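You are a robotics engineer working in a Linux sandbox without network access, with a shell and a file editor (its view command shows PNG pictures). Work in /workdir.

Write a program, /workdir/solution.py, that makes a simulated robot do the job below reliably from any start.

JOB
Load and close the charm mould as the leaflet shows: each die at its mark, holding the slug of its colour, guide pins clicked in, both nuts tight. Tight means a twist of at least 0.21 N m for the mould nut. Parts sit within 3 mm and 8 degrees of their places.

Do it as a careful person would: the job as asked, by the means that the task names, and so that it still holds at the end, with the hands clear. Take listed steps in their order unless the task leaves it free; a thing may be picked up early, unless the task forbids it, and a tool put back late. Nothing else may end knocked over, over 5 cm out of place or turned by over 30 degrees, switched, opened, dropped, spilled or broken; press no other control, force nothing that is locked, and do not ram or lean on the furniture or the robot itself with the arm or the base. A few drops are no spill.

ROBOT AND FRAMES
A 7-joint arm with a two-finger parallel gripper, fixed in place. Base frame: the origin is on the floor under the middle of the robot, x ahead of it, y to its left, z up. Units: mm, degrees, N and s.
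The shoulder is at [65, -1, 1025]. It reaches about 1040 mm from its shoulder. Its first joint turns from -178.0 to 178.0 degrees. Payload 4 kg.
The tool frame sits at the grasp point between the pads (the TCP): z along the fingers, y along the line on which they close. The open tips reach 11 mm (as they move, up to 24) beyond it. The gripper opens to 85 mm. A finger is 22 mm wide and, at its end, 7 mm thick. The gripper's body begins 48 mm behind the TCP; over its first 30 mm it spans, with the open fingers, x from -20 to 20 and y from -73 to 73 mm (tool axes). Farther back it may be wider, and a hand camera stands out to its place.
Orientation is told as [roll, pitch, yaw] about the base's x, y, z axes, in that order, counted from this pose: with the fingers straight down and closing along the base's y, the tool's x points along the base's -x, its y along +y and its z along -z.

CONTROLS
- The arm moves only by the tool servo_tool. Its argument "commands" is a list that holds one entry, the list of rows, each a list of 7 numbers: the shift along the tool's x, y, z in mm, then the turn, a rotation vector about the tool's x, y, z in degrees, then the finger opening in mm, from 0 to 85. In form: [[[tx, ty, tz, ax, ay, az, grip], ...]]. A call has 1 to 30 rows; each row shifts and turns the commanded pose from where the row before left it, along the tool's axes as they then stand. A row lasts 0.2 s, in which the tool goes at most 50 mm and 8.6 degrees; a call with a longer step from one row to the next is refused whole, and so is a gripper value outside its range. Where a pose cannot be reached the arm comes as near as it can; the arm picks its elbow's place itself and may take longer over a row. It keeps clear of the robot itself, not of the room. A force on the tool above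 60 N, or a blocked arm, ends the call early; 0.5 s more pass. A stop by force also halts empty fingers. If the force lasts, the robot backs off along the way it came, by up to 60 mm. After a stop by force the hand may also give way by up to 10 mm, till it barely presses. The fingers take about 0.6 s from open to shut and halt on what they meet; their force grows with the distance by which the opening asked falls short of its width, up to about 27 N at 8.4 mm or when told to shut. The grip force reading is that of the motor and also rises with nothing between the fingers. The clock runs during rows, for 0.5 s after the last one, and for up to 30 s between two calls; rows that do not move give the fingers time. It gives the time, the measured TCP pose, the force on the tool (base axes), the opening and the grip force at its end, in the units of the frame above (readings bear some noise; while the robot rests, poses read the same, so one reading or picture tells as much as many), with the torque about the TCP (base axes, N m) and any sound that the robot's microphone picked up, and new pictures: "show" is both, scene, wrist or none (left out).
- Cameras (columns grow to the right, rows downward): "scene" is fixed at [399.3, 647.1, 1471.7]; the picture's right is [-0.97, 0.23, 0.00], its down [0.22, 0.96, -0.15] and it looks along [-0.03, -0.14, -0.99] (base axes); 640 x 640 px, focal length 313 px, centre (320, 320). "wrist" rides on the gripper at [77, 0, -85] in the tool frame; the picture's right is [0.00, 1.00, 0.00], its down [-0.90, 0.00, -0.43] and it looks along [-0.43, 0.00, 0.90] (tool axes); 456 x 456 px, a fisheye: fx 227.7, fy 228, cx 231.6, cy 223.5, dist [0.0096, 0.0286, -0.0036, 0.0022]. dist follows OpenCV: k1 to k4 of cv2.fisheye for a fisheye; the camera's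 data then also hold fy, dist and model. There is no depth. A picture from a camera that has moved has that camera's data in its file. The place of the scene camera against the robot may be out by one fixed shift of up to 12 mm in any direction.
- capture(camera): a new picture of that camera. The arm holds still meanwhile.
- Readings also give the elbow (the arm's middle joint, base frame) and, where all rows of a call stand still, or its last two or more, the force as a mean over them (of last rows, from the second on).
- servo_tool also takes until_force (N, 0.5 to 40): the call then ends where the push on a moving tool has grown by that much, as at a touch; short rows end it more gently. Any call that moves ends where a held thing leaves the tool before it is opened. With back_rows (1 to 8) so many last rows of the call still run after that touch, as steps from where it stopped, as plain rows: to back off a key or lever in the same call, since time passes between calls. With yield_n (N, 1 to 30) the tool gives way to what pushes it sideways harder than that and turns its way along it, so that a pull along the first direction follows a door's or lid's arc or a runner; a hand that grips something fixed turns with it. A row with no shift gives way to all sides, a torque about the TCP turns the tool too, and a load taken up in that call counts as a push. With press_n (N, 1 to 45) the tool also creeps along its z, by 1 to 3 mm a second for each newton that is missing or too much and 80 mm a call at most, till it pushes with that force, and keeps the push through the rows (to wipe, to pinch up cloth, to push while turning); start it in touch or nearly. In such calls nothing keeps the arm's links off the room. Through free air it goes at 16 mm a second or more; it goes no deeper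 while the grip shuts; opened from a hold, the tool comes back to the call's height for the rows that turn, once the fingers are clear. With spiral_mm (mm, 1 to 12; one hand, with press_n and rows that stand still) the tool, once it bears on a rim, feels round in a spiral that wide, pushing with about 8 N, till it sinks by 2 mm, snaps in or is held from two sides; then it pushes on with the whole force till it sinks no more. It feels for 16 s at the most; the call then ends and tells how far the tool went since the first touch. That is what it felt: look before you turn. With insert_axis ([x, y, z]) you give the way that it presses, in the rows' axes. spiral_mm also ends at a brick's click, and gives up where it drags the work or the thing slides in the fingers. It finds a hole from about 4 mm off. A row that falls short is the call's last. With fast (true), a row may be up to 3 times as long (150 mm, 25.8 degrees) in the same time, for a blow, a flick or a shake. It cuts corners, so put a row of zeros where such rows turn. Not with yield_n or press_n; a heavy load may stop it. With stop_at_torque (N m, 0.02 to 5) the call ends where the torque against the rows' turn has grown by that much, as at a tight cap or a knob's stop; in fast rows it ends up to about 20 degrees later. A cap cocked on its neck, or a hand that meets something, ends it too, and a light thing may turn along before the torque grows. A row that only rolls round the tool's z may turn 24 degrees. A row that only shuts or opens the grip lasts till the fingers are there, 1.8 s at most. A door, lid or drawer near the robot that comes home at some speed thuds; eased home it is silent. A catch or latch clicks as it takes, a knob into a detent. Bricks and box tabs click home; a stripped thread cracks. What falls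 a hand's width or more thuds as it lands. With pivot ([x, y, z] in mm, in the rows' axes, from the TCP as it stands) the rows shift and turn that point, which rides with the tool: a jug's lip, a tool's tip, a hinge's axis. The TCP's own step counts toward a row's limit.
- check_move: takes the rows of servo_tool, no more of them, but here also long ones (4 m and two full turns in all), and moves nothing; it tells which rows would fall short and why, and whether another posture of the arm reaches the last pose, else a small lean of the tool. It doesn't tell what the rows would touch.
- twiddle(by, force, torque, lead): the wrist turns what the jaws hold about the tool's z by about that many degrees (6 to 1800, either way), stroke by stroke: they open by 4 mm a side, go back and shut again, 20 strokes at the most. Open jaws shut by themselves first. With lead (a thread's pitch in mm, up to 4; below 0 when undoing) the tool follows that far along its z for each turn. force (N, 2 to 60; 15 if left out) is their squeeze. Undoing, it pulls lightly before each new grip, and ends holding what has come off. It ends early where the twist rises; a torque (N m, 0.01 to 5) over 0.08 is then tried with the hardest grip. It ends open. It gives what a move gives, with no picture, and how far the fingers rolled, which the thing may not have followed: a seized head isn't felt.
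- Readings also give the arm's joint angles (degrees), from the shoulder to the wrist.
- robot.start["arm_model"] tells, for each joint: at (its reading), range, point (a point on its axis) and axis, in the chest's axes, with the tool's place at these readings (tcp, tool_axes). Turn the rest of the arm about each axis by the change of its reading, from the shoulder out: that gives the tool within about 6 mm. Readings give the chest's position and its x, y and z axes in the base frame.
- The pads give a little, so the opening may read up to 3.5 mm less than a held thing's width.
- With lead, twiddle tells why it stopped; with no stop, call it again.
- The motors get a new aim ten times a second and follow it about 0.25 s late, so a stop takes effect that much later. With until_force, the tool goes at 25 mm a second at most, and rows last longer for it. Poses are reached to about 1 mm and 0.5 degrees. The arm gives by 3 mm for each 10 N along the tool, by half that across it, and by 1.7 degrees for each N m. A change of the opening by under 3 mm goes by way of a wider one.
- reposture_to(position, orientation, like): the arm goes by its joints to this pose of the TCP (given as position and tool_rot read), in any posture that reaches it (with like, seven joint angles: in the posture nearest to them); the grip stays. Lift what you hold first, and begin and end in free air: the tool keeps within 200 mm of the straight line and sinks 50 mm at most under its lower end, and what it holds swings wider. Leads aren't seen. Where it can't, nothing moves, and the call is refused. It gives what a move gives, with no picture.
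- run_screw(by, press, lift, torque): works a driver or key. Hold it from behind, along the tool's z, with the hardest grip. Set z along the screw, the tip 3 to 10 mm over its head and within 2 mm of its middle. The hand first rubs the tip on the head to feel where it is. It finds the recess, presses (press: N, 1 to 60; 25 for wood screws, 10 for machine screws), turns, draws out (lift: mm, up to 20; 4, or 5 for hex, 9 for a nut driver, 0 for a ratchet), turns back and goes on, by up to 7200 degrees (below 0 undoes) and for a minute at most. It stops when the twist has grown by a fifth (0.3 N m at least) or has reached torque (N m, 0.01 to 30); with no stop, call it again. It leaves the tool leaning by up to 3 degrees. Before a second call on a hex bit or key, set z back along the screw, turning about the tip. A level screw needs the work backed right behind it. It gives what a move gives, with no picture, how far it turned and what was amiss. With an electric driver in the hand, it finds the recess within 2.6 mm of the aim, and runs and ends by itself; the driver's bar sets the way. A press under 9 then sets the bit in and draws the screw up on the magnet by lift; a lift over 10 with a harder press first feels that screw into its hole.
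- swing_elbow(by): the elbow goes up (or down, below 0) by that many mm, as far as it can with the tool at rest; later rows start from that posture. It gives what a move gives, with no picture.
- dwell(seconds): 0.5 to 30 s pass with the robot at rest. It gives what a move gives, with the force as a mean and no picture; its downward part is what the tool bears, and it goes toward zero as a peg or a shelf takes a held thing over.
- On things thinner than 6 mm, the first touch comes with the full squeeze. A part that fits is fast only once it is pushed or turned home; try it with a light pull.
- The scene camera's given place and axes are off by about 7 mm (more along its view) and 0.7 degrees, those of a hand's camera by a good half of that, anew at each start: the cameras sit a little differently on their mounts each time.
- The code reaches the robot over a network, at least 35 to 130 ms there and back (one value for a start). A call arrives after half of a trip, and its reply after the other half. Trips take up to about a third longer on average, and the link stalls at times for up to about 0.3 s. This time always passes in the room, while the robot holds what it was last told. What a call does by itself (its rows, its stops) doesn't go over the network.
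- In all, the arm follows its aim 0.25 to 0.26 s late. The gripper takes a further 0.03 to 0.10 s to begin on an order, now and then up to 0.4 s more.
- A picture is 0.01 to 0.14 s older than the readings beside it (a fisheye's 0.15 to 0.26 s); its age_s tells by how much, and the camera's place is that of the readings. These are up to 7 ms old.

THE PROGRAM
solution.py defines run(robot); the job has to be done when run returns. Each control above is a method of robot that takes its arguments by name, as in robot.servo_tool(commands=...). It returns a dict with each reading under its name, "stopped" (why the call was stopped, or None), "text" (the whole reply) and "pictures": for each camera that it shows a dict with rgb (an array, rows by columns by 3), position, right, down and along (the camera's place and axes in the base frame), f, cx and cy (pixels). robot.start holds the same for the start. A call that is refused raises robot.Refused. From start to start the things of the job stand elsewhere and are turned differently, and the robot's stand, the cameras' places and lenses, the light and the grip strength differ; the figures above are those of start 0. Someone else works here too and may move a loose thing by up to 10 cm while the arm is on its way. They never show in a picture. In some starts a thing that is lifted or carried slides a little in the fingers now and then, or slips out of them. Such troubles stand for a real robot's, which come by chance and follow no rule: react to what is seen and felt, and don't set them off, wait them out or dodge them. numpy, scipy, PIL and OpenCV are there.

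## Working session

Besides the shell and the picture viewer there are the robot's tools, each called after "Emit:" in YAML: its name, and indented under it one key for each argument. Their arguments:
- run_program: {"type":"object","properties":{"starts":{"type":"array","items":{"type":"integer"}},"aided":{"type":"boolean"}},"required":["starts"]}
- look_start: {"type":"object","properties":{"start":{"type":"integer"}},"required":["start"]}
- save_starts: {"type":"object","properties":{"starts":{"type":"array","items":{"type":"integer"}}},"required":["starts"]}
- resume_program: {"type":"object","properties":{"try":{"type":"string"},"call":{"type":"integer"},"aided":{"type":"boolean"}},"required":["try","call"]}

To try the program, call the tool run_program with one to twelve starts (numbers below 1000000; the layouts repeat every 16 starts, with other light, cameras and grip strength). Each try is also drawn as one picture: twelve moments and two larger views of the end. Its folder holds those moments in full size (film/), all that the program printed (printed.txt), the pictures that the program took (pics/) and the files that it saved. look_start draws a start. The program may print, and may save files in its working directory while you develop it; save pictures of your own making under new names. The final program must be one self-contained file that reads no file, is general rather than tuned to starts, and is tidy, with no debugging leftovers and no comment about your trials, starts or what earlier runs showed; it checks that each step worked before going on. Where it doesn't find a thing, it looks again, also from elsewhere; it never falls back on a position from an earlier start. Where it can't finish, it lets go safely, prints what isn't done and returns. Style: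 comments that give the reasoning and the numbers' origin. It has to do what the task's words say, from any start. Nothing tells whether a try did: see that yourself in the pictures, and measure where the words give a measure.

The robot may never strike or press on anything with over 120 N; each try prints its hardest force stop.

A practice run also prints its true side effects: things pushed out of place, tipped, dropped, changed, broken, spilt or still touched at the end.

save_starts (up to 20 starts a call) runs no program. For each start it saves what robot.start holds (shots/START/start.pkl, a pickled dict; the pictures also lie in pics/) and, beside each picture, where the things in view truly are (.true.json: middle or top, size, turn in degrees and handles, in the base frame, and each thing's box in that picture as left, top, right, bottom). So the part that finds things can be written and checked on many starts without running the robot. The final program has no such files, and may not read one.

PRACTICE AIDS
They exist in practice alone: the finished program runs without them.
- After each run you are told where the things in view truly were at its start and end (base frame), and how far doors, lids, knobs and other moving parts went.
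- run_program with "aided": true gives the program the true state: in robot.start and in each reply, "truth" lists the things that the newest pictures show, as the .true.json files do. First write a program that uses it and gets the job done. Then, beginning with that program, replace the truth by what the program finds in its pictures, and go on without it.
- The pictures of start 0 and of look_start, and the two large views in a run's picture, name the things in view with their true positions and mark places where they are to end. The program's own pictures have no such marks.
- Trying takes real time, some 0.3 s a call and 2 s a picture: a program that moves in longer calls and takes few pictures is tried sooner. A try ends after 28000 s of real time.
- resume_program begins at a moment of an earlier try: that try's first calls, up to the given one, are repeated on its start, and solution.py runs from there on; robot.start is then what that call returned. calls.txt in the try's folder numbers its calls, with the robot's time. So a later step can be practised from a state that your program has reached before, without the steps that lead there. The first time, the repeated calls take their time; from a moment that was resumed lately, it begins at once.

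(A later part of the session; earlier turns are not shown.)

```bash
cd /workdir/dev; python3 dg.py 015_start81 | tail -22 | cut -c1-400; python3 dg.py 015_start81 520 600 T | cut -c1-190
```

```text
 fetch plate @175 lean 0
 INJECT plate 0.3 
 stock [425.31 421.75 789.51] 0 @183 15
 fetch plate @199 lean 0 short 0.2 off 1.1 -0.4 0.2
 fetch collar @217 lean 0 short 0.7 off 0.6 1.7 0.2
 fetch collar @231 lean 12 short -0.1 off 0.9 0.9 0.2
 fetch nut @246 lean 0 short 0.6 off 0.2 0.6 0.4
 reach_nut nut @259 lean 0 225 1757>None play 1.73 210>None play 0.63
 fetch nut @335 lean 22 short -0.4 off 0.5 0.5 1.2
 reach_nut nut @350 lean 22 135 1757>None play 1.05
 reach_nut nut @432 lean 22 135 135>None
 reach_nut nut @442 lean 0 225 135>None
 reach_nut nut @452 lean 22 135 135>None
 reach_nut nut @461 lean 0 225 135>None
 reach_nut nut @471 lean 22 135 135>None
 reach_nut nut @490 lean 0 225 135>42
 reach_nut nut @510 lean 22 135 135>27
 reach_nut nut @523 lean 22 135 play -0.45
 reach_nut nut @534 lean 0 225 play -0.17 
END die[-72, 0, 3]t0 die[-24, 1, 3]t0 slu[-25, 1, 17]t0 die[24, 1, 3]t0 die[72, 0, 3]t0 pla[1, 1, 39]t0 col[111, 17, 38]t0 pin[108, -20, 20]t0 nut[-113, -16, 47]t0 pin[-108, 20, 19]t0 nut[112, 17, 48]t0
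 reach_nut nut @551 lean 0 225
 reach_nut nut @565 lean 22 135
 [520] 1058.5 1 [376.6,665.5,872.2] [0.3,22.1,-73.3] F [0.51,0.29,-0.18] T [-0.02,-0.02,0.0] w 37.1 
 [521] 1059.4 1 {fast: False} [376.4,666.4,884.8] [0.3,22.1,-73.3] F [0.3,0.0,0.1] T [-0.01,-0.01,-0.01] w 37.1 
 [522] 1060.2 1 [377.5,665.7,898.5] [0.3,22.0,-73.3] F [-0.1,0.0,-1.2] T [0.02,0.01,0.02] w 37.1 
< screw cpu 0.08 135>27
 [523] 1062.5 8 [374.6,665.7,904.4] [0.1,21.8,-114.2] F [0.38,-0.21,-0.02] T [0.01,-0.02,0.04] w 37.1 PIC
 base 0.85 [ 0.79 -0.51 0. ] err[ 0.5 0.5 -0.2] tilt 0/0 yaw0.2
< reach_nut cpu 0.26 lean 22 135
 [524] 1063.8 1 [374.7,665.7,904.5] [0.1,21.8,-114.1] F [0.26,0.18,0.12] T [0.03,-0.01,0.01] w 0.0 
 [525] 1064.8 2 [377.0,670.4,898.8] [0.1,21.8,-114.1] F [0.0,0.0,0.1] T [-0.01,0.02,0.02] w 0.0 
 [526] 1066.5 6 {uf3} [377.5,669.1,890.9] [0.1,21.8,-114.1] F [0.1,-0.3,0.2] T [0.02,-0.03,0.0] w 0.0 {STOP6 f} 
 [527] 1067.7 3 {press_n: 3} [377.6,669.4,890.9] [0.1,21.9,-114.1] F [-0.33,-0.48,2.22] T [-0.03,0.01,0.0] w 0.0 
 [528] 1068.4 1 [376.4,669.1,899.4] [0.1,21.9,-114.6] F [0.4,0.9,0.2] T [0.0,0.01,-0.03] w 0.0 
 [529] 1069.4 1 [376.8,669.2,899.7] [0.1,21.9,-114.6] F [0.21,-0.13,0.01] T [-0.03,0.01,0.0] w 14.7 
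 [530] 1070.4 2 [376.7,669.5,892.7] [0.1,21.9,-114.7] F [0.6,0.0,0.0] T [0.0,-0.02,-0.02] w 14.7 
 [531] 1072.0 6 {uf3} [376.3,669.1,885.2] [0.1,21.8,-114.7] F [-0.6,0.2,0.9] T [0.01,0.01,0.02] w 14.7 {STOP5 f} 
 [532] 1073.2 3 {press_n: 3} [376.3,669.3,885.2] [0.1,22.0,-114.6] F [-0.17,-0.39,2.23] T [-0.03,0.01,0.03] w 15.4 
 [533] 1074.0 1 [378.7,669.2,895.2] [0.1,21.8,-114.7] F [-0.3,-0.6,-0.5] T [0.05,-0.01,-0.01] w 15.1 
< play cpu 0.05 play -0.45
 [534] 1075.1 1 [378.7,669.9,901.2] [0.1,21.9,-114.6] F [-0.3,0.5,-0.5] T [-0.05,0.03,0.02] w 15.1 
 [535] 1077.5 9 [214.0,511.9,900.7] [-0.2,0.1,-114.3] F [-0.13,-0.11,0.28] T [0.0,-0.01,0.01] w 38.2 PIC
 base 0.93 [ 0.02 0.34 -0.02] err[ 0.5 0.8 -0.2] tilt 0/0 yaw-0.4
< reach_nut cpu 0.27 lean 0 225
 [536] 1078.8 1 [214.1,512.0,900.6] [-0.2,0.1,-114.3] F [0.01,-0.12,-0.05] T [0.0,0.01,0.01] w 0.3 
 [537] 1079.8 2 [213.2,513.8,893.1] [-0.2,0.1,-114.4] F [0.1,-1.1,-0.5] T [0.01,0.02,0.0] w 0.3 
 [538] 1080.8 2 [212.9,512.8,894.5] [-0.2,0.2,-114.3] F [0.0,0.0,0.9] T [0.03,0.0,0.03] w 0.3 
 [539] 1082.3 6 {uf3} [212.8,512.8,887.5] [-0.2,0.1,-114.3] F [0.4,-0.2,1.4] T [0.0,0.0,0.01] w 0.3 {STOP5 f} 
 [540] 1083.5 3 {press_n: 3} [213.1,514.0,887.4] [-0.2,0.2,-114.4] F [0.01,-0.74,2.81] T [-0.04,0.01,0.0] w 0.3 
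 [541] 1084.3 1 [211.3,512.0,896.4] [-0.2,0.1,-113.8] F [0.1,0.1,0.4] T [-0.03,-0.02,0.04] w 0.3 
 [542] 1085.3 1 [211.4,512.1,896.4] [0.0,-0.4,-113.8] F [-0.19,-0.08,-0.15] T [-0.01,-0.02,0.01] w 14.9 
 [543] 1086.2 2 [212.5,512.1,889.9] [0.0,-0.4,-113.8] F [1.1,0.1,0.0] T [0.02,-0.02,0.02] w 14.9 
 [544] 1087.2 2 [211.9,513.4,890.4] [0.0,-0.4,-113.8] F [0.5,0.8,0.1] T [0.0,0.03,-0.01] w 14.9 
 [545] 1089.0 6 {uf3} [212.0,513.8,882.1] [0.0,-0.4,-113.8] F [-0.2,-1.6,-0.6] T [-0.01,0.01,0.0] w 14.9 {STOP6 f} 
 [546] 1090.1 3 {press_n: 3} [212.0,513.9,882.0] [0.0,-0.3,-113.9] F [-0.39,-0.42,2.9] T [-0.03,-0.07,-0.02] w 14.9 
 [547] 1090.9 1 [212.7,512.2,893.1] [-0.1,0.2,-113.8] F [-0.5,1.0,-1.0] T [0.02,0.0,0.01] w 14.9 
< play cpu 0.06 play -0.17
 [548] 1091.7 1 [211.3,512.1,903.8] [-0.1,0.2,-113.8] F [0.2,0.0,0.7] T [-0.02,-0.01,0.01] w 14.9 
< free_hand cpu 0.01 
 [549] 1093.6 5 [254.9,524.9,980.3] [0.0,0.2,-120.0] F [0.16,-0.04,0.53] T [0.0,0.02,-0.01] w 5.9 PIC
END die[-72,0,3]t0 die[-24,1,3]t0 slu[-25,1,17]t0 die[24,1,3]t0 die[72,0,3]t0 pla[1,1,39]t0 col[111,17,38]t0 pin[108,-20,20]t0 nut[-113,-16,47]t0 pin[-108,20,19]t0 nut[112,17,48]t0
 [551] 1095.3 5 [209.9,513.0,903.8] [0.2,-0.2,-114.4] F [-0.26,0.06,-0.03] T [0.06,-0.02,-0.01] w 38.2 PIC
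 base 0.94 [-0.12 -0.35 0.02] err[ 0.4 0.5 -0.2] tilt 0/0 yaw-0.5
< reach_nut cpu 0.22 lean 0 225
 [552] 1096.4 2 [210.0,513.2,885.8] [0.2,-0.2,-114.4] F [-0.1,-0.3,-1.3] T [0.01,0.01,0.0] w 38.2 
 [553] 1097.6 1 {uf6} [210.2,513.4,871.9] [0.2,-0.3,-114.4] F [0.4,0.0,0.4] T [-0.02,0.01,0.01] w 38.2 
 [554] 1098.6 1 [212.6,512.3,872.4] [0.4,-0.3,-114.6] F [1.51,-1.12,0.54] T [0.0,0.03,-0.12] w 27.5 
 [555] 1099.5 2 [212.6,512.4,872.4] [0.5,0.2,-116.1] F [2.4,-1.2,-0.2] T [0.04,0.06,-0.01] w 27.5 
 [556] 1100.5 2 [212.9,512.8,872.4] [0.3,0.0,-118.3] F [2.4,-0.3,1.8] T [-0.04,-0.09,0.07] w 27.2 
 [557] 1101.5 2 [212.8,513.1,872.1] [0.4,0.1,-120.1] F [3.0,-0.6,2.3] T [-0.03,-0.05,0.02] w 27.2 
 [558] 1102.5 2 [213.0,513.2,872.1] [0.3,0.0,-122.4] F [1.6,-2.5,2.9] T [-0.08,-0.04,-0.04] w 26.7 
 [559] 1103.5 2 [213.2,513.5,872.0] [0.4,0.0,-124.1] F [2.9,-0.5,2.1] T [-0.03,-0.01,-0.08] w 26.7 
 [560] 1104.5 2 [213.3,513.5,871.9] [0.3,0.0,-126.6] F [2.3,-1.2,2.3] T [-0.07,-0.09,-0.09] w 26.4 
 [561] 1105.5 2 [213.5,513.4,872.1] [0.4,0.0,-128.2] F [2.2,-3.7,3.5] T [-0.05,-0.09,0.01] w 25.9 
 [562] 1106.4 2 [213.6,513.5,872.0] [0.4,0.0,-129.9] F [3.2,-0.5,3.0] T [-0.01,0.02,0.29] w 25.9 
PROBE -0.01 0.07 0.02 -0.04 -0.08 -0.09 0.01 0.29 w 25.9
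 [563] 1107.4 1 [212.1,513.7,870.6] [0.4,0.0,-130.5] F [0.31,-0.25,0.37] T [0.01,0.0,0.02] w 37.9 
 [564] 1109.0 1 [212.1,513.2,899.4] [0.4,0.0,-130.5] F [0.2,0.7,0.4] T [0.02,0.01,0.0] w 37.9 
 [565] 1111.6 9 [377.0,663.8,903.1] [0.2,22.1,-114.8] F [0.27,0.18,0.16] T [0.0,0.02,0.01] w 37.9 PIC
 base 0.86 [-0.29 0.06 0. ] err[ 0.1 0.5 -0.2] tilt 0/0 yaw0.0
< reach_nut cpu 0.21 lean 22 135
 [566] 1112.7 2 [375.8,665.4,885.1] [0.2,22.1,-114.8] F [0.3,-0.2,-0.2] T [-0.03,0.0,0.02] w 37.9 
 [567] 1113.8 1 {uf6} [375.7,665.1,871.0] [0.2,22.1,-114.8] F [0.1,0.4,-0.5] T [0.01,-0.03,0.0] w 37.9 
 [568] 1114.8 1 [375.6,665.0,870.9] [0.2,22.1,-114.9] F [-0.04,-0.15,0.05] T [-0.07,-0.04,-0.05] w 25.8 
 [569] 1115.8 2 [375.5,664.9,870.8] [0.2,22.1,-116.4] F [0.2,0.5,-0.8] T [0.04,0.04,0.2] w 25.8 
 [570] 1117.5 2 [375.5,665.0,870.8] [0.2,22.1,-118.3] F [1.4,0.9,-3.1] T [0.03,-0.11,0.27] w 25.8 
 [571] 1118.5 2 [375.4,665.1,870.8] [0.2,22.0,-120.2] F [1.2,-0.2,-3.6] T [0.04,-0.11,0.38] w 25.8 
PROBE 0.2 0.27 0.38 w 25.8
 [572] 1120.8 1 [375.5,665.2,871.7] [0.2,22.0,-120.8] F [-0.06,-0.23,-0.37] T [0.04,0.05,-0.03] w 38.1 
 [573] 1121.7 1 [376.8,664.9,901.8] [0.2,22.0,-120.8] F [-0.7,-0.1,-0.9] T [0.0,0.0,-0.01] w 38.1 
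```

```bash
cd /workdir/dev; python3 dg.py 015_start81 471 520 T | cut -c1-170; python3 dg.py 015_start82 | tail -14 | cut -c1-300
```

```text
 [471] 991.8 9 [371.4,669.7,905.3] [0.0,22.0,-114.6] F [0.21,0.57,-0.09] T [0.01,0.02,0.0] w 37.4 PIC
 base 0.81 [-0.24 -0.04 0. ] err[-0.5 0.6 -0.2] tilt 0/0 yaw0.4
< reach_nut cpu 0.25 lean 22 135
 [472] 992.8 1 [371.2,669.6,905.4] [0.0,22.0,-114.6] F [-0.31,-0.03,-0.26] T [0.0,0.0,-0.01] w 37.4 
 [473] 996.1 10 [374.3,671.3,886.5] [-0.1,22.4,-47.2] F [-0.2,0.0,-0.4] T [0.03,-0.01,0.0] w 37.4 
 [474] 997.2 1 {uf6} [376.0,671.0,872.3] [-0.1,22.4,-47.3] F [-0.6,-0.7,0.3] T [0.01,-0.01,-0.01] w 37.4 
 [475] 998.5 1 [374.1,671.5,872.9] [0.3,22.0,-47.1] F [-0.63,0.41,0.0] T [0.04,-0.01,0.03] w 25.9 
 [476] 1003.3 18 {fast: False,sat0.22} [371.4,671.7,872.6] [-0.1,22.3,-156.8] F [0.3,1.5,0.2] T [-0.03,-0.06,-0.13] w 25.9 {STOP16 the torque grew by the} 
 [477] 1004.3 2 [371.4,671.9,872.6] [0.1,22.1,-161.1] F [4.1,-0.4,0.5] T [0.16,-0.02,0.19] w 25.9 
 [478] 1005.3 2 [371.3,672.0,872.6] [0.1,22.3,-163.5] F [3.9,1.2,1.2] T [0.02,-0.18,0.25] w 25.9 
 [479] 1006.3 2 [371.3,672.1,872.6] [0.0,22.3,-166.1] F [3.2,1.1,0.9] T [-0.04,-0.11,0.2] w 25.9 
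 [480] 1007.2 2 [371.3,672.2,872.6] [0.0,22.3,-168.6] F [4.3,0.3,0.0] T [0.01,-0.07,0.18] w 25.9 
 [481] 1008.2 2 [371.3,672.3,872.2] [-0.1,22.2,-171.2] F [5.1,-0.2,0.4] T [-0.05,-0.08,0.19] w 25.9 
 [482] 1009.2 2 [371.3,672.3,872.2] [-0.1,22.3,-173.6] F [4.4,0.6,-0.4] T [-0.04,0.01,0.28] w 25.9 
 [483] 1010.2 2 [371.2,672.5,872.2] [0.0,22.3,-176.1] F [2.9,0.3,-0.3] T [0.0,-0.01,0.22] w 25.9 
 [484] 1011.2 2 [371.2,672.6,872.2] [-0.1,22.3,-178.5] F [3.6,-0.2,0.4] T [-0.01,-0.18,0.23] w 25.9 
 [485] 1012.1 2 [371.2,672.7,872.2] [-0.1,22.2,178.8] F [3.4,0.0,2.4] T [-0.06,-0.07,0.2] w 25.9 
 [486] 1013.1 2 [371.2,672.8,872.2] [-0.1,22.2,176.2] F [3.4,-0.3,-0.1] T [-0.03,-0.09,0.24] w 25.9 
 [487] 1014.1 1 [368.0,673.5,871.5] [-0.1,22.2,176.2] F [0.45,0.16,-0.06] T [0.0,-0.03,-0.03] w 37.0 
 [488] 1014.9 1 {fast: False} [369.1,673.2,884.9] [-0.1,22.2,176.2] F [0.3,-0.5,-0.6] T [-0.02,-0.05,0.03] w 37.0 
 [489] 1015.6 1 [368.3,673.2,899.3] [-0.1,22.2,176.2] F [-0.6,-0.6,-1.1] T [0.0,-0.02,0.0] w 37.0 
< screw cpu 0.09 135>None
 [490] 1018.8 12 [213.4,513.1,903.3] [0.2,0.0,-114.0] F [-0.02,-0.16,0.06] T [0.0,0.02,-0.01] w 37.0 PIC
 base 0.94 [ 0.97 -0.75 -0.01] err[ 0.4 -0.2 -0.2] tilt 0/0 yaw0.0
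< reach_nut cpu 0.27 lean 0 225
 [491] 1019.7 1 [213.4,513.1,903.1] [0.2,-0.1,-114.1] F [-0.02,-0.09,0.08] T [0.01,0.0,-0.02] w 37.0 
 [492] 1023.3 15 [213.2,511.6,884.7] [0.0,0.3,-1.4] F [-0.2,-0.5,-1.0] T [-0.03,0.04,0.0] w 37.0 
 [493] 1024.4 1 {uf6} [212.7,513.0,870.3] [0.0,0.2,-1.4] F [0.0,0.0,-0.5] T [-0.01,0.03,0.02] w 37.0 
 [494] 1025.4 1 [212.7,512.8,870.5] [0.0,0.2,-1.3] F [0.22,-0.44,0.23] T [0.04,0.0,0.0] w 27.2 
 [495] 1026.3 18 {fast: False,sat0.22} [212.4,512.8,870.5] [0.1,0.3,-3.4] F [0.0,-1.2,0.3] T [0.13,-0.01,0.0] w 27.2 {STOP2 the torque grew by the} 
 [496] 1027.3 2 [212.3,512.9,870.5] [0.1,0.0,-7.9] F [-0.4,0.6,0.4] T [0.0,0.0,0.31] w 27.5 
 [497] 1028.3 2 [212.8,512.8,870.5] [0.0,0.1,-10.1] F [-1.5,0.4,0.5] T [0.2,-0.03,0.18] w 27.5 
 [498] 1029.2 2 [213.2,512.7,870.4] [0.0,0.1,-12.7] F [0.4,-0.6,0.0] T [-0.06,0.02,0.18] w 28.2 
 [499] 1030.2 2 [213.0,512.8,870.4] [0.0,0.2,-15.3] F [-0.2,1.9,-0.1] T [-0.04,0.0,0.18] w 28.2 
 [500] 1031.2 2 [213.2,512.7,870.4] [0.0,0.2,-17.7] F [0.1,-0.6,0.3] T [0.01,0.01,0.18] w 28.2 
 [501] 1033.0 2 [213.2,512.7,870.4] [0.0,0.2,-20.5] F [-0.2,1.6,0.9] T [0.14,-0.03,0.06] w 28.2 
 [502] 1033.9 2 [213.3,512.5,870.6] [0.0,-0.3,-25.6] F [-0.1,-0.1,-0.8] T [0.11,-0.04,0.04] w 27.3 
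 [503] 1034.9 2 [213.4,512.4,870.7] [-0.1,-0.1,-31.0] F [0.1,-1.4,-0.4] T [0.01,0.04,0.01] w 26.8 
 [504] 1035.9 2 [213.4,512.3,870.9] [-0.1,0.0,-36.0] F [0.3,-1.4,0.3] T [-0.05,0.06,-0.02] w 26.1 
 [505] 1037.7 2 [212.9,512.7,870.8] [0.0,0.0,-40.3] F [-2.2,1.3,2.0] T [-0.08,0.09,0.32] w 26.1 
 [506] 1038.8 2 [213.0,512.4,870.7] [0.0,0.0,-42.5] F [-0.2,0.7,2.5] T [0.03,0.01,0.46] w 26.5 
 [507] 1039.8 1 [213.0,512.2,869.5] [-0.1,0.0,-43.1] F [-0.16,0.18,0.36] T [0.01,0.01,0.0] w 37.6 
 [508] 1040.8 1 {fast: False} [213.1,513.1,883.8] [0.0,0.1,-43.1] F [-0.8,-0.2,0.3] T [0.02,0.01,0.01] w 37.6 
 [509] 1041.7 1 [213.0,512.8,897.8] [0.0,0.1,-43.1] F [-0.1,-0.3,0.3] T [-0.01,-0.01,-0.04] w 37.6 
< screw cpu 0.11 135>42
 [510] 1044.8 12 [371.6,668.9,903.8] [0.2,22.0,-114.2] F [0.44,0.27,-0.14] T [0.03,0.0,0.01] w 37.6 PIC
 base 0.49 [ 1.25 -1.84 -0.01] err[-0.3 -0. -0.2] tilt 0/0 yaw0.3
< reach_nut cpu 1.36 lean 22 135
 [511] 1046.8 1 [371.6,668.8,903.9] [0.2,22.0,-114.2] F [-0.17,0.0,-0.08] T [0.01,-0.03,-0.03] w 37.6 
 [512] 1050.2 10 [378.1,667.3,884.6] [0.0,22.1,-47.1] F [0.0,0.5,-0.4] T [0.0,0.03,0.0] w 37.6 
 [513] 1051.3 1 {uf6} [378.1,666.3,871.4] [0.0,22.1,-47.2] F [-0.2,-1.1,0.7] T [0.03,-0.02,-0.02] w 37.6 
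 [514] 1052.3 1 [378.6,666.7,871.4] [0.0,22.1,-47.2] F [0.95,1.45,0.15] T [-0.01,0.0,-0.02] w 26.1 
 [515] 1053.5 18 {fast: False,sat0.22} [377.7,666.7,871.3] [0.2,22.0,-61.2] F [0.5,0.1,-0.3] T [-0.06,0.02,-0.16] w 25.7 {STOP3 the torque grew by the} 
 [516] 1054.5 2 [377.5,666.6,871.3] [0.3,22.0,-65.2] F [0.2,1.3,0.3] T [0.0,-0.11,0.26] w 26.2 
 [517] 1055.5 2 [378.1,665.5,871.4] [0.3,21.9,-67.8] F [2.5,-0.1,-0.9] T [-0.07,-0.31,0.25] w 26.2 
 [518] 1056.5 2 [378.0,665.4,871.4] [0.3,22.1,-70.2] F [3.0,1.0,0.1] T [-0.02,0.03,0.28] w 26.2 
 [519] 1057.5 2 [377.9,665.4,871.4] [0.3,22.1,-72.7] F [3.2,1.7,-0.6] T [0.09,-0.06,0.36] w 26.2 
 [520] 1058.5 1 [376.6,665.5,872.2] [0.3,22.1,-73.3] F [0.51,0.29,-0.18] T [-0.02,-0.02,0.0] w 37.1 
 reach_nut nut @564 lean 22 45 135>None
 reach_nut nut @585 lean 0 225 135>None
 reach_nut nut @594 lean 22 45 135>None
 reach_nut nut @613 lean 0 225 135>None
 reach_nut nut @622 lean 22 45 135>None
 reach_nut nut @641 lean 0 225 135>None
 reach_nut nut @650 lean 22 45 135>64
 reach_nut nut @668 lean 0 225 135>49
 reach_nut nut @691 lean 22 45 135>19
 reach_nut nut @701 lean 22 45 play -0.15
 reach_nut nut @713 lean 0 225 play -0.67 
END die[-71, -1, 2]t0 slu[-71, 0, 16]t0 die[-24, 0, 2]t0 slu[-23, 0, 16]t0 die[24, 0, 2]t0 slu[24, 0, 16]t0 die[72, 0, 2]t0 slu[71, 1, 16]t0 pla[-1, -1, 39]t0 col[-112, -18, 37]t0 col[111, 18, 36]t0 pin[-108, 19, 19]t0 nut[-111, -18, 47]t0 pin[109, -20, 19]t0 nut[112, 17, 47]t0
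 reach_nut nut @729 lean 22 45
 reach_nut nut @736 lean 0 225
```

```bash
cd /workdir/runs; cat 015_start81/printed.txt | tail -20; ls 015_start81; cat 015_start82/printed.txt | tail; grep -n "^  base" 015_start81/dbg.txt | tail -16
```

```text
Setback: the blue die slipped out.
Setback: the plate slipped out.
probe -0.01 0.07 0.02 -0.04 -0.08 -0.09 0.01 0.29
probe 0.2 0.27 0.38
calls.txt
dbg.txt
film
film.png
log.pkl
pics
printed.txt
solution.py
slid yellow slug [-0.  -0.  -3.1] err[ 0.4 -0.4 -0.4] tilt 0/0
Setback: the pin does not click in.
slid plate [ 0.3 -0.5 -2.2] err[-0.2  0.2 -0.2] tilt 0/0 yaw0.2
Setback: the nut slipped out.
probe 0.39
probe 0.16 0.18 0.16 0.06 0.07 0.05 -0.05 0.03
464:  base 0.95 [-0.38  0.21  0.  ] err[-0.5 -0.1 -0.2] tilt 0/0 yaw0.3
468:  base 0.95 [ 0.02 -0.33 -0.  ] err[-0.5 -0.4 -0.2] tilt 0/0 yaw0.3
567:  base 0.77 [-0.92  0.91  0.  ] err[-0.4  0.5 -0.2] tilt 0/0 yaw-0.0
576:  base 0.78 [0.36 0.24 0.  ] err[-0.1  0.7 -0.2] tilt 0/0 yaw-0.3
581:  base 0.86 [-0.05 -0.82  0.  ] err[-0.1 -0.1 -0.2] tilt 0/0 yaw0.1
670:  base 0.85 [ 1.89 -0.98  0.  ] err[-0.2 -0.1 -0.2] tilt 0/0 yaw0.5
685:  base 0.94 [-0.29 -0.21 -0.01] err[ 0.5 -0.3 -0.2] tilt 0/0 yaw-0.7
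699:  base 0.85 [-0.11  0.85  0.  ] err[ 0.4  0.5 -0.2] tilt 0/0 yaw-0.3
713:  base 0.94 [0.34 0.08 0.02] err[-0.3  0.6 -0.2] tilt 0/0 yaw0.3
728:  base 0.81 [-0.24 -0.04  0.  ] err[-0.5  0.6 -0.2] tilt 0/0 yaw0.4
752:  base 0.94 [ 0.97 -0.75 -0.01] err[ 0.4 -0.2 -0.2] tilt 0/0 yaw0.0
777:  base 0.49 [ 1.25 -1.84 -0.01] err[-0.3 -0.  -0.2] tilt 0/0 yaw0.3
795:  base 0.85 [ 0.79 -0.51  0.  ] err[ 0.5  0.5 -0.2] tilt 0/0 yaw0.2
812:  base 0.93 [ 0.02  0.34 -0.02] err[ 0.5  0.8 -0.2] tilt 0/0 yaw-0.4
835:  base 0.94 [-0.12 -0.35  0.02] err[ 0.4  0.5 -0.2] tilt 0/0 yaw-0.5
853:  base 0.86 [-0.29  0.06  0.  ] err[ 0.1  0.5 -0.2] tilt 0/0 yaw0.0
```

```bash
cd /workdir/dev; python3 dg.py 015_start89 | tail -22 | cut -c1-300; grep -n "play" ../runs/015_start89/dbg.txt | head
```

```text
 fetch green die @64 lean 0 short 1.2 off 0.3 0.5 0.4
 fetch red slug @78 lean 22 short 1.2 off 1.0 0.9 0.4
 fetch yellow slug @91 lean 12 short 1.4 off 1.1 1.1 0.3
 fetch blue slug @105 lean 12 short 1.4 off 1.3 0.6 0.6
 fetch green slug @119 lean 0 short 1.3 off 1.2 0.5 0.1
 fetch pin @133 lean 22 short 5.7 off 0.5 -0.6 1.4
 fetch pin @148 lean 1 short 6.4 off 0.2 -0.3 0.1
 fetch plate @162 lean 12 short -0.1 off 0.5 -1.0 0.9
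 fetch collar @176 lean 22 short 0.3 off 0.8 0.5 0.4
 fetch collar @190 lean 0 short 0.9 off 0.4 0.4 0.2
 fetch nut @203 lean 22 short 0.7 off 1.3 -1.5 0.1
 reach_nut nut @215 lean 30 90 1757>None play 4.17 912>None play -1.63
 fetch nut @399 lean 0 short 4.7 short 4.1 short 4.2 
 stock [189.87 623.16 790.42] 0 @436 15
 fetch nut @451 lean 0 short 4.3 short 4.4 short 3.9 
 stock [190.34 621.82 790.42] 1 @485 
 stock [324.32 613.96 790.42] 2 @503 
 stock [323.07 613.23 790.42] 3 @521 
 stock [323.09 612.78 790.42] 4 @537 
 stock [323.88 612.54 790.42] 5 @555 
END die[-72, 0, 3]t0 slu[-71, 0, 17]t0 die[-23, 0, 3]t0 slu[-22, 0, 17]t0 die[25, -1, 3]t0 slu[25, -1, 17]t0 die[73, 0, 3]t0 slu[72, -1, 17]t0 pla[1, -1, 44]t4 col[-111, -17, 36]t3 col[112, 16, 48]t4 pin[-107, 21, 20]t1 nut[-111, -17, 47]t0 pin[109, -20, 19]t1 nut[-66, 483, -11]t0
 reach_nut nut @575 lean 30 90
492:> play nut call 319
504:< play cpu 0.05 play 4.17
565:> play nut call 388
577:< play cpu 0.05 play -1.63
```

```bash
cd /workdir/dev; python3 dg.py 015_start89 209 240 | cut -c1-150; echo ...;  python3 dg.py 015_start89 305 336 | cut -c1-150;  echo ...; python3 dg.py 015_start89 380 398 | cut -c1-150
```

```text
 [209] 423.2 15 [381.8,736.2,908.3] [0.6,22.3,-112.4] F [-0.52,0.46,-0.36] w 27.6 PIC
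 grip nut [-0.06 -0.01 -0.02] [-0. 0. -0.] err[-0.5 -0.1 -0.2] tilt 1/1
 base 0.91 [-1.64 1.42 0. ] err[-1.4 0.7 0.3] tilt 0/0 yaw-0.4
 [210] 424.4 2 [380.9,737.8,893.3] [0.7,22.2,-112.4] F [0.7,0.3,-0.5] w 27.6 
 [211] 425.3 2 [379.0,738.4,894.6] [0.6,22.2,-112.4] F [-0.8,-0.3,0.4] w 27.6 
 [212] 426.9 4 {uf3.5} [378.8,737.4,882.6] [0.6,22.3,-112.4] F [0.9,0.2,-0.5] w 27.6 {STOP4 f} 
< lower cpu 0.01 short 0.7
 [213] 428.1 1 [378.1,738.1,882.5] [0.6,21.8,-112.4] F [0.23,0.0,0.19] w 34.8 
 [214] 429.7 5 [379.0,738.5,922.0] [0.6,21.8,-112.4] F [-0.16,-0.25,0.05] w 34.8 PIC
 base 0.72 [ 0.61 -0.74 0. ] err[-0.8 -0. 0.3] tilt 0/0 yaw-0.2
< confirm cpu 0.08 off 1.3 -1.5 0.1
 [215] 436.7 3 [380.0,735.6,907.4] [0.5,29.7,-113.3] F [0.22,0.02,-0.64] w 37.6 PIC
 base 0.86 [ 0.18 0.17 -0. ] err[-0.6 0.2 0.3] tilt 0/0 yaw-0.3
< reach_nut cpu 5.63 lean 30 90
 [216] 437.6 1 [380.0,735.5,906.9] [0.5,29.7,-113.4] F [-0.12,-0.07,-0.12] w 37.6 
 [217] 439.6 7 [385.5,734.6,895.8] [0.0,29.7,-68.7] F [0.2,-0.6,0.6] w 37.6 
 [218] 440.7 1 {uf6} [385.8,734.8,881.6] [-0.1,29.7,-68.8] F [0.0,0.6,-1.2] w 37.6 
 [219] 441.7 1 [383.7,734.3,882.5] [-0.3,29.7,-68.8] F [-1.77,-1.33,0.49] w 27.4 
 [220] 444.7 12 {fast: False,sat0.22} [376.0,738.0,882.1] [0.2,30.1,-158.8] F [-2.5,-2.7,0.3] w 26.2 
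 [221] 446.1 1 [376.2,738.0,882.3] [0.2,30.1,-158.8] F [-0.53,0.28,-0.28] w 37.1 
 [222] 449.3 13 {fast: False} [385.8,734.8,897.0] [0.0,29.7,-68.5] F [0.5,0.7,-0.4] w 37.1 
 [223] 450.6 1 {uf6} [385.1,734.8,881.6] [0.0,29.7,-68.6] F [-0.7,-0.4,-1.4] w 37.1 
 [224] 451.7 1 [384.6,734.7,881.6] [-0.1,29.7,-68.6] F [-0.51,-0.34,0.16] w 25.7 
 [225] 454.7 12 {fast: False,sat0.22} [377.4,737.2,881.3] [0.2,30.1,-158.7] F [0.2,-1.2,1.4] w 25.8 
 [226] 455.6 1 [376.2,737.7,880.0] [0.2,30.1,-158.7] F [0.3,-0.37,0.54] w 37.1 
 [227] 459.0 13 {fast: False} [385.2,734.4,895.4] [-0.2,29.7,-68.8] F [0.1,0.2,-0.1] w 37.1 
 [228] 460.1 1 {uf6} [385.1,734.7,880.0] [-0.3,29.7,-68.9] F [-0.1,0.6,0.1] w 37.1 
 [229] 461.1 1 [385.1,734.5,881.2] [-0.3,29.7,-68.9] F [-0.31,-0.02,0.31] w 26.2 
 [230] 464.1 12 {fast: False,sat0.22} [378.4,736.8,880.8] [0.3,30.1,-158.9] F [1.0,-1.2,1.8] w 26.2 
 [231] 465.0 1 [376.8,737.8,879.7] [0.3,30.1,-158.4] F [0.87,-0.41,0.58] w 37.2 
 [232] 468.2 13 {fast: False} [380.7,736.1,895.7] [0.3,30.0,-67.8] F [-0.1,-0.2,1.1] w 37.2 
 [233] 469.3 1 {uf6} [380.0,735.6,880.2] [0.1,30.0,-68.1] F [-0.2,0.1,0.5] w 37.2 
 [234] 470.3 1 [384.5,735.1,881.0] [0.6,30.0,-68.1] F [3.93,2.23,-0.13] w 26.0 
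 [235] 473.3 12 {fast: False,sat0.22} [377.9,738.8,881.0] [0.1,30.4,-158.1] F [6.7,1.1,1.3] w 25.2 
 [236] 475.2 1 [378.0,738.8,881.0] [0.1,30.4,-158.1] F [-0.18,-0.01,0.02] w 37.3 
 [237] 478.4 13 {fast: False} [380.8,736.1,895.2] [-0.2,30.0,-68.1] F [0.7,0.3,-0.7] w 37.3 
 [238] 479.5 1 {uf6} [380.7,736.1,879.0] [-0.2,29.9,-68.1] F [-0.1,0.5,0.3] w 37.3 
 [239] 480.7 1 [381.1,736.2,879.3] [-0.1,29.9,-68.1] F [0.57,0.4,0.2] w 26.1 
 [240] 483.6 12 {fast: False,sat0.22} [376.5,738.4,879.4] [-0.2,30.1,-158.4] F [4.7,-0.4,1.4] w 26.1 
...
 [305] 605.4 12 {fast: False,sat0.22} [378.8,736.0,874.3] [0.0,30.1,-158.7] F [1.5,-1.4,1.7] w 26.1 
 [306] 606.4 1 [376.7,737.5,873.7] [0.3,29.7,-158.1] F [0.47,-0.22,-0.03] w 37.1 
 [307] 609.5 13 {fast: False} [384.9,734.3,888.7] [0.0,29.5,-68.1] F [-0.7,0.3,-0.4] w 37.1 
 [308] 610.7 1 {uf6} [385.6,733.6,873.5] [-0.1,29.5,-68.4] F [0.8,-0.4,-0.4] w 37.1 
 [309] 611.6 1 [385.6,733.5,873.6] [-0.1,29.5,-68.4] F [0.13,-0.34,-0.17] w 26.1 
 [310] 614.6 12 {fast: False,sat0.22} [379.5,735.8,873.2] [0.1,30.2,-158.4] F [2.6,-0.6,0.1] w 26.1 
 [311] 615.5 1 [376.5,736.8,872.3] [0.4,29.8,-158.3] F [0.54,-0.27,0.24] w 37.1 
 [312] 618.7 13 {fast: False} [385.3,733.8,887.6] [0.2,29.8,-68.2] F [-0.6,0.5,-0.7] w 37.1 
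 [313] 619.8 1 {uf6} [385.4,733.7,873.0] [0.1,29.9,-68.3] F [0.7,0.8,-0.4] w 37.1 
 [314] 620.8 1 [385.5,733.5,873.7] [0.2,29.9,-68.3] F [0.47,0.38,-0.11] w 26.1 
 [315] 622.7 7 {fast: False,sat0.22} [382.4,733.6,873.6] [0.0,30.2,-115.0] F [1.9,1.5,-0.3] w 26.1 
 [316] 623.7 1 [380.1,733.2,873.4] [-0.1,29.7,-115.1] F [0.62,0.3,0.03] w 37.3 
 [317] 624.4 1 {fast: False} [380.1,733.0,887.4] [-0.1,29.7,-115.1] F [0.8,1.0,-0.7] w 37.3 
 [318] 625.2 1 [381.5,733.0,900.5] [0.0,29.7,-115.1] F [0.1,-0.4,0.7] w 37.3 
< screw cpu 0.62 1757>None
 [319] 626.4 1 [380.6,732.6,901.5] [0.3,29.7,-115.0] F [0.0,0.08,-0.23] w 0.1 
 [320] 627.3 2 [381.0,739.5,896.4] [0.3,29.8,-113.1] F [-0.2,0.3,-0.5] w 0.1 
 [321] 628.3 2 [379.6,739.2,898.5] [0.3,29.8,-113.0] F [-0.5,-0.1,0.0] w 0.1 
 [322] 629.8 6 {uf3} [379.3,738.9,891.0] [0.3,29.8,-113.1] F [-1.0,-0.1,0.6] w 0.1 {STOP5 f} 
 [323] 630.9 3 {press_n: 3} [379.5,739.0,890.9] [0.3,29.9,-113.0] F [-0.4,-0.57,2.19] w 0.1 
 [324] 631.7 1 [378.1,738.5,899.1] [-0.1,29.7,-113.3] F [0.1,0.5,-1.0] w 0.1 
 [325] 632.6 1 [378.6,738.6,900.0] [-0.2,29.8,-113.4] F [0.27,-0.23,0.01] w 14.7 
 [326] 633.6 2 [378.3,738.3,892.7] [-0.2,29.8,-113.4] F [-0.1,0.6,-0.5] w 14.7 
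 [327] 635.0 6 {uf3} [379.6,739.0,889.9] [-0.1,29.8,-113.4] F [0.7,-0.6,0.5] w 15.5 {STOP4 f} 
 [328] 636.1 3 {press_n: 3} [379.5,739.2,889.8] [-0.1,30.0,-113.3] F [1.01,-0.22,1.71] w 15.5 
 [329] 636.9 1 [377.0,738.0,896.3] [-0.1,30.0,-113.3] F [0.4,0.1,0.3] w 14.5 
< play cpu 0.05 play 4.17
 [330] 637.9 1 [377.9,738.9,896.2] [-0.1,30.0,-113.3] F [-0.08,-0.11,0.27] w 37.9 
 [331] 639.8 7 [381.8,733.3,890.7] [0.2,30.0,-68.6] F [0.9,0.3,0.2] w 37.9 
 [332] 640.9 1 {uf6} [381.4,733.5,877.3] [0.2,30.0,-68.6] F [0.4,-0.1,0.3] w 37.9 
 [333] 641.9 1 [385.1,733.8,877.5] [0.6,30.1,-68.6] F [3.05,1.69,0.13] w 26.0 
 [334] 644.9 12 {fast: False,sat0.22} [378.7,736.1,876.9] [0.3,30.4,-158.6] F [5.6,1.0,0.7] w 26.0 
 [335] 646.2 1 [378.7,736.1,876.9] [0.3,30.4,-158.6] F [0.18,-0.05,0.05] w 37.3 
 [336] 649.4 13 {fast: False} [376.6,736.5,893.5] [-0.2,30.3,-68.2] F [-0.2,0.2,1.3] w 37.3 
...
 [380] 730.7 1 [375.7,738.2,872.1] [0.0,29.7,-158.4] F [0.68,-0.24,-0.37] w 37.2 
 [381] 734.1 13 {fast: False} [385.4,734.8,886.5] [-0.1,29.7,-68.1] F [0.6,-0.8,0.0] w 37.2 
 [382] 735.2 1 {uf6} [385.4,735.2,871.8] [-0.2,29.7,-68.2] F [0.5,0.1,-1.1] w 37.2 
 [383] 736.2 1 [384.7,734.9,871.8] [-0.2,29.7,-68.2] F [-0.59,-0.35,0.1] w 26.0 
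 [384] 737.2 2 {fast: False,sat0.22} [383.8,734.7,871.9] [-0.3,29.9,-80.5] F [-0.6,2.5,0.6] w 26.0 
 [385] 738.1 1 [384.8,733.8,871.6] [-0.3,29.9,-80.5] F [-0.77,0.46,-0.03] w 37.0 
 [386] 739.0 1 {fast: False} [383.8,734.4,885.1] [-0.3,29.9,-80.5] F [-0.7,-0.8,-0.3] w 37.0 
 [387] 739.8 1 [384.6,734.2,899.5] [-0.3,29.8,-80.5] F [-1.1,0.7,-0.5] w 37.0 
< screw cpu 0.34 912>None
 [388] 740.8 1 [384.6,734.4,899.6] [-0.3,29.9,-80.5] F [-0.14,-0.11,-0.08] w 0.0 
 [389] 742.7 6 [380.4,740.1,895.0] [-0.2,29.7,-113.4] F [0.5,0.0,0.2] w 0.0 
 [390] 743.6 2 [379.0,738.8,898.0] [-0.2,29.7,-113.3] F [0.0,-0.3,0.2] w 0.0 
 [391] 745.1 6 {uf3} [378.7,738.6,890.9] [-0.2,29.6,-113.3] F [-0.4,0.5,1.2] w 0.0 {STOP5 f} 
 [392] 746.3 3 {press_n: 3} [378.9,738.6,890.8] [-0.2,29.8,-113.3] F [-0.71,-0.55,1.87] w 0.0 
 [393] 747.2 1 [378.4,739.1,899.4] [-0.1,29.9,-113.2] F [0.1,-0.3,-0.1] w 0.0 
 [394] 748.1 1 [378.4,739.2,899.6] [-0.1,29.9,-113.2] F [0.22,-0.13,0.13] w 14.9 
 [395] 749.1 2 [378.6,739.2,893.1] [-0.1,29.9,-113.3] F [-0.1,-0.5,0.5] w 14.9 
 [396] 750.7 6 {uf3} [378.3,739.0,884.0] [-0.1,29.9,-113.2] F [0.8,-0.5,1.4] w 14.9 {STOP5 f} 
 [397] 751.9 3 {press_n: 3} [378.3,739.0,883.9] [0.0,30.0,-113.2] F [-0.28,-0.4,1.95] w 14.9 
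 [398] 752.6 1 [378.7,739.6,895.3] [0.0,29.8,-113.6] F [0.8,-0.2,-1.0] w 14.9 
< play cpu 0.05 play -1.63
```

```bash
cd /workdir/dev; python3 dg.py 015_start89 478 522 | cut -c1-230; cat ../runs/015_start89/printed.txt
```

```text
 [478] 961.0 1 [190.0,621.9,905.1] [0.6,-0.7,-68.1] F [-0.4,-0.1,-0.6] w 25.9 
 [479] 964.7 16 [536.4,260.9,865.9] [-0.5,0.0,-67.5] F [0.35,-0.3,-0.56] w 25.9 PIC
 [480] 966.0 3 [536.3,262.0,833.1] [-0.5,0.0,-67.5] F [0.4,-0.8,-0.1] w 25.9 
 [481] 967.8 6 {uf3.5} [536.6,261.6,815.0] [-0.5,0.0,-67.4] F [-0.6,-0.6,-0.4] w 25.9 {STOP6 f} 
 [482] 968.8 1 [536.2,260.7,815.3] [-0.5,0.0,-67.1] F [-0.03,0.0,0.03] w 34.4 
 [483] 970.3 5 [536.9,261.3,855.2] [-0.5,0.0,-67.1] F [0.15,-0.09,0.48] w 34.4 PIC
< put_down cpu 0.27 
 [484] 971.6 3 [537.7,261.3,903.3] [-0.4,0.0,-67.1] F [0.2,-0.1,-1.0] w 34.1 
< free_hand cpu 0.28 
 [486] 975.6 16 [233.2,617.1,895.3] [-0.1,-0.1,-80.2] F [-0.19,0.12,0.12] w 6.4 PIC
 [487] 978.2 6 [194.4,511.7,867.1] [0.1,25.0,-80.0] F [-0.1,-0.07,-0.02] w 6.4 PIC
 [488] 982.9 repos [194.1,511.8,867.4] [0.2,24.8,-79.9] F [0.1,0.1,-0.3] w 6.4 
 [489] 984.7 6 [278.7,530.1,874.8] [-0.3,0.4,-79.9] F [0.32,-0.27,0.31] w 6.4 PIC
 [490] 990.3 23 [464.8,320.9,913.2] [-0.1,-0.3,120.1] F [-0.18,0.22,0.19] w 6.4 PIC
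 [491] 993.6 repos [464.7,320.6,913.6] [0.1,-0.3,120.2] F [-0.5,-0.1,0.2] w 6.4 
 [492] 996.7 13 [519.5,331.7,914.2] [-0.1,0.1,-160.2] F [0.24,-0.13,0.08] w 6.4 PIC
 [493] 1000.4 13 [401.9,312.6,890.0] [0.2,25.1,-79.8] F [-0.16,0.07,-0.17] w 6.4 PIC
 [494] 1004.2 repos [401.7,312.4,890.0] [0.0,25.0,-79.8] F [-0.2,0.1,0.3] w 6.4 
 [495] 1007.0 11 [426.6,415.0,914.2] [0.1,0.4,-140.0] F [0.18,0.1,0.01] w 6.4 PIC
 [496] 1009.7 repos [426.8,414.8,914.6] [0.0,0.2,-140.1] F [-0.3,-1.6,-0.4] w 6.4 
 [497] 1011.9 8 [255.5,451.9,890.3] [-0.1,25.3,-179.9] F [-0.7,-0.15,0.75] w 6.4 PIC
 [498] 1015.4 repos [255.1,451.6,890.2] [-0.1,25.3,180.0] F [-0.4,0.4,-0.1] w 6.4 
 [499] 1019.0 15 [385.7,486.8,914.3] [0.1,0.0,-79.9] F [0.18,-0.25,0.2] w 6.4 PIC
 [500] 1021.1 6 [324.2,614.2,921.1] [-0.1,0.1,-60.0] F [-0.01,0.57,0.31] w 6.4 PIC
 [501] 1022.8 4 [324.3,613.9,1023.1] [0.1,0.1,-60.0] F [0.4,-0.4,0.3] w 6.4 {out of reach,approached as far as the arm can: row 3 (row 3: joint 4 at its end (1 is at the shoulder); short by 28.0} 
 [502] 1023.6 1 [324.3,613.5,1024.1] [0.2,0.2,-60.0] F [-0.1,1.0,-0.6] w 6.4 
< free_hand cpu 0.01 
 [504] 1026.3 7 [298.5,588.4,875.2] [0.2,0.1,-60.0] F [0.1,-0.11,-0.43] w 6.4 PIC
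 [505] 1028.7 7 [424.9,574.0,867.1] [0.2,25.2,-39.8] F [0.3,-0.25,-0.04] w 6.4 PIC
 [506] 1032.1 repos [424.4,573.9,867.3] [0.2,25.1,-39.6] F [0.4,0.1,0.1] w 6.4 
 [507] 1034.5 9 [368.6,609.0,875.2] [0.0,0.1,-80.3] F [0.25,0.34,0.39] w 6.4 PIC
 [508] 1040.3 23 [463.8,321.5,914.1] [-0.2,-0.2,120.0] F [-0.21,0.05,-0.14] w 6.4 PIC
 [509] 1043.8 repos [463.8,321.2,913.9] [-0.1,-0.3,119.8] F [0.3,-0.9,0.4] w 6.4 
 [510] 1047.0 13 [518.6,332.8,914.7] [0.3,0.0,-159.7] F [-0.18,-0.02,-0.18] w 6.4 PIC
 [511] 1050.5 13 [401.2,313.3,890.4] [0.1,25.0,-79.9] F [-0.12,0.24,-0.16] w 6.4 PIC
 [512] 1054.3 repos [401.3,313.5,890.6] [-0.2,24.9,-79.8] F [0.5,0.3,0.2] w 6.4 
 [513] 1057.1 11 [426.7,414.1,914.7] [0.2,0.3,-140.2] F [0.44,-0.12,0.16] w 6.4 PIC
 [514] 1059.9 repos [427.1,413.7,914.5] [0.4,0.2,-140.3] F [-0.3,0.1,0.5] w 6.4 
 [515] 1062.1 8 [254.0,452.3,890.8] [-0.1,24.9,-179.9] F [-0.5,-0.13,0.07] w 6.4 PIC
 [516] 1065.5 repos [254.2,451.8,890.3] [0.0,24.9,-180.0] F [0.5,0.5,0.0] w 6.4 
 [517] 1069.1 15 [385.0,486.8,915.3] [-0.2,0.3,-80.0] F [0.02,0.01,0.45] w 6.4 PIC
 [518] 1071.2 6 [324.5,614.3,921.7] [0.1,0.2,-60.0] F [-0.46,0.28,0.21] w 6.4 PIC
 [519] 1072.8 4 [323.1,613.1,1025.9] [0.1,0.3,-60.0] F [0.6,-0.4,0.0] w 6.4 {out of reach,approached as far as the arm can: row 3 (row 3: joint 4 at its end (1 is at the shoulder); short by 25.0} 
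 [520] 1073.6 1 [322.9,613.1,1026.4] [0.1,0.3,-60.0] F [-0.4,-0.1,-0.4] w 6.4 
< free_hand cpu 0.01 
 [522] 1076.7 8 [320.2,481.6,876.6] [0.1,0.1,-60.0] F [0.19,-0.21,-0.91] w 6.4 PIC
Setback: the nut does not go in.
Setback: the nut does not go in.
Setback: the arm was stopped: out of reach.
Setback: the arm was stopped: out of reach.
Setback: the arm was stopped: out of reach.
Setback: the arm was stopped: out of reach.
Setback: the arm was stopped: out of reach.
Not done: a nut, tightening the nuts.
probe 0.01 0.02 0.01 -0.0 0.01 0.06 -0.0 0.06
```

```bash
cd /workdir/dev; python3 dg.py 015_start86 | tail -14 | cut -c1-300; cat ../runs/015_start86/printed.txt; grep -n "stock\|collar" ../runs/015_start86/dbg.txt | cut -c1-160 | head -50
```

```text
 fetch green slug @116 lean 12 short 1.9 off 1.1 1.7 0.5
 fetch pin @129 lean 1 short 5.9 off 0.4 -0.1 0.1
 fetch pin @144 lean 12 short 5.4 off 0.1 -0.5 0.4
 fetch plate @160 lean 0 short 0.1 off 1.5 -0.4 0.5
 fetch collar @174 lean 0 short 0.9 off 0.5 0.9 0.2
 fetch collar @186 SETBACK the collar had to be set aside first 
 stock [420.51 406.81 790.49] 0 @200 15
 fetch collar @216 SETBACK the collar had to be set aside first 
 stock [421.6 405.1 790.49] 1 @229 
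 stock [346.52 568.69 790.49] 2 @246 
 stock [344.4 571. 790.49] 3 @264 
 stock [344.72 568.99 790.49] 4 @282 
 stock [344.67 569.83 790.49] 5 @300 
END die[-72, 1, 3]t0 slu[-73, 1, 17]t0 die[-23, 0, 3]t0 slu[-24, 1, 17]t0 die[25, 0, 3]t0 die[71, 0, 3]t0 slu[72, 1, 17]t0 pla[-1, 1, 39]t0 col[-112, -16, 37]t0 col[92, -235, -7]t90 pin[108, -20, 20]t1 nut[132, -420, -11]t0 pin[-108, 21, 19]t2 nut[106, -490, -20]t0
Setback: the collar had to be set aside first.
Setback: the collar had to be set aside first.
Setback: the arm was stopped: out of reach.
Setback: the arm was stopped: out of reach.
Setback: the arm was stopped: out of reach.
Setback: the arm was stopped: out of reach.
Setback: the arm was stopped: out of reach.
Not done: a collar, a nut, a nut, tightening the nuts.
36:   collar 0.88 err[-0.4  0.1  0.4] tilt 0/0
37:   collar 0.83 err[-0.2  0.5  0.9] tilt 90/90
312:> fetch collar call 174
314:  hover collar 0.75 moved [-0.29 -0.33  0.01] err[-0.7 -0.2  0.5] tilt 0/0
322:  grip collar [ 0.17 -0.02  0.04] [-0. -0. -0.] err[0.3 0.1 0.6] tilt 0/0
331:> confirm collar call 186
334:> fetch collar call 186
336:  hover collar 0.8 moved [-0.64  0.23 -0.  ] err[-0.8  0.8  0.9] tilt 90/90
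351:< fetch SETBACK the collar had to be set aside first
355:> stock [420.51 406.81 790.49] 0 call 200
370:< stock cpu 8.12 15
376:   collar 0.87 err[-0.6  0.6  0.9] tilt 90/90
377:> fetch collar call 216
379:  hover collar 0.71 moved [ 1.02 -0.28 -0.  ] err[0.4 0.3 0.9] tilt 90/90
393:< fetch SETBACK the collar had to be set aside first
397:> stock [421.6  405.1  790.49] 1 call 229
416:> stock [346.52 568.69 790.49] 2 call 246
436:> stock [344.4  571.   790.49] 3 call 264
456:> stock [344.72 568.99 790.49] 4 call 282
476:> stock [344.67 569.83 790.49] 5 call 300
```

```bash
cd /workdir/dev; cat v6.py; cat fake.py | head -60; cat g10.py
```

```text
from v2 import *
r=Run('014_start70'); j,V,T,more=episode(r,0); j.take_stock(np.zeros(3),0)
c=[t for t in j.parts if t.kind is COLLAR and not t.seat][0]
def show(j,c,seat):
    rel=j.relief(c); t=time.time()
    plan=plan_move(j.arm,rel,c,alike(c.kind,j.base.pose@seat),[])
    if plan:
        p,g,s=plan; print('direct',c,'pick slant',angle((p@g).R[:,2],-UP).round(),'place slant',angle((s@g).R[:,2],-UP).round(),g.p,'low',(p@g)(hand_points(c.kind.width))[:,2].min()-j.table,f'{time.time()-t:.0f}s'); return True
    spots = [j.board.pose((x, y, 4.5)) for x in range(-140, 91, 33) for y in (-50, 0, 50)]
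    others = [other for other in j.things(c) if other is not j.board]
    spots.sort(key=lambda spot: -min(other.distance(spot) for other in others))
    g,w,pl=plan_shift(j.arm,rel,c,spots[:4],[]); pk=c.pose@g
    print('shift',c,w,'slant',angle(pk.R[:,2],-UP).round(),'in hand',g.inverse.p,'low',pk(hand_points(w))[:,2].min()-j.table,'to',j.board.pose.inverse((pl@g.inverse).p),(pl@g.inverse).R[:,2],f'{time.time()-t:.0f}s')
    c.pose=pl@g.inverse
if __name__=='__main__':
    for k in range(3):
        if show(j,c,Pose((112,17,COLLAR.seat))): break
    r=Run('014_start78'); j,V,T,more=episode(r,3); j.take_stock(np.zeros(3),0)
    c=[t for t in j.parts if t.kind is PIN and not t.seat][0]
    show(j,c,Pose((108,-20,PIN.seat)))
    c.pose=j.board.pose@Pose((0,-105.2,0.5),turn(Y,90))
    for k in range(3):
        if show(j,c,Pose((108,-20,PIN.seat))): break
    th=r.things(0); j.parts=th[3:]; c=[t for t in j.parts if t.kind is DIE][0]; c.pose=c.pose@Pose((0,0,0),turn(X,180))
    for k in range(3):
        if show(j,c,Pose((-72,0,DIE.seat))): break
    for K,seat in ((SLUG,Pose((-72,0,SLUG.seat))),(NUT,Pose((112,17,NUT.seat)))):
        c=[t for t in j.parts if t.kind is K][0]; c.pose=Pose(c.pose.p+UP*(K.width/2-K.top),turn(UP,40)@turn(Y,90))
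        for k in range(3):
            if show(j,c,seat): break
# kinematic stand-in to catch coding errors in planner/job code without the simulator
from lib import *
import json
def fake_robot(s):
    st=pickle.load(open(f'/workdir/shots/{s}/start.pkl','rb'))
    class R:
        start=st
        class Refused(Exception): pass
        def __init__(r): r.pose=tool_pose(st); r.w=85; r.clock=0; r.held=0
        def rep(r):
            e=Rotation.from_matrix(r.pose.R@FINGERS_DOWN).as_euler('xyz',degrees=True)
            return {'position':r.pose.p.tolist(),'tool_rot':e.tolist(),'grip_width':r.w,'stopped':None,'joint angles':[0]*7,'pictures':{},'mean force':[0,0,0],'contact_force':[0,0,0],'clock':r.clock}
        def servo_tool(r,commands,**k):
            assert len(commands[0])<=30
            for row in commands[0]:
                assert norm(row[:3])<=50 and norm(row[3:6])<=(25.8 if k.get("fast") else 8.6),row
                r.pose=r.pose@Pose(row[:3],turn(row[3:6],1)); r.w=max(row[6],r.held if row[6]==0 else 0); r.clock+=.2
            r.clock+=.6
            return r.rep()
    return R()
# replay of take_stock episodes: g10.py RUN [episode ...]
from lib import *
def episode(r,e):
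    a,b=r.states[1+2*e],r.states[2+2*e]
    class R: start=r.log[0]['reply']
    j=Job(R); j.mount=r.mount; j.table=r.table
    th=r.things(1+2*e); j.base,j.board=th[:2]; j.leaflet=th[2] if th[2].kind is LEAFLET else None; j.parts=[t for t in th if t.kind not in (BASE,BOARD,LEAFLET)]
    j.first_views=r.survey()[-7:]; j.first_parts=[t for t in r.things(0) if t.kind not in (BASE,BOARD,LEAFLET) and t.score>t.kind.sure]
    idx=[i for i in r.pics if a<i<b]; V=[r.view(i) for i in idx]
    j.views_round=lambda *a:V[:3]; j.close_views=lambda:V[3:10]; j.overview=lambda a:V[10:]
    return j,V,r.truth(idx),len(V)>10
def report(j,T):
    def err(th): return min([norm(o.pose.p-th.pose.p) for o in T if o.kind is th.kind and (th.kind is not DIE or o.colour==th.colour)],default=-1)
    return f'n={len(j.parts)} '+' '.join(f'{t.kind.name[:3]}{t.score*100:.0f}'+(f'/ERR{err(t):.0f}' if err(t)>2.5 else '')+(f'/t{angle(t.pose.R[:,2],UP):.0f}' if angle(t.pose.R[:,2],UP)>1 else '') for t in [j.base]+j.parts if not t.seat)
if __name__=='__main__':
  for name in sys.argv[1:]:
    name,*es=name.split(':'); r=Run(name)
    for e in map(int,es) if es else range((len(r.states)-1)//2):
        j,V,T,more=episode(r,e)
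        if len(V)<10: continue
        t0=time.process_time()
        try: j.take_stock(np.zeros(3),int(more)); o=report(j,T)
        except Setback as x: o=str(x)
        print(name,e,len(V),f'{time.process_time()-t0:.0f}s',o,flush=True)
```

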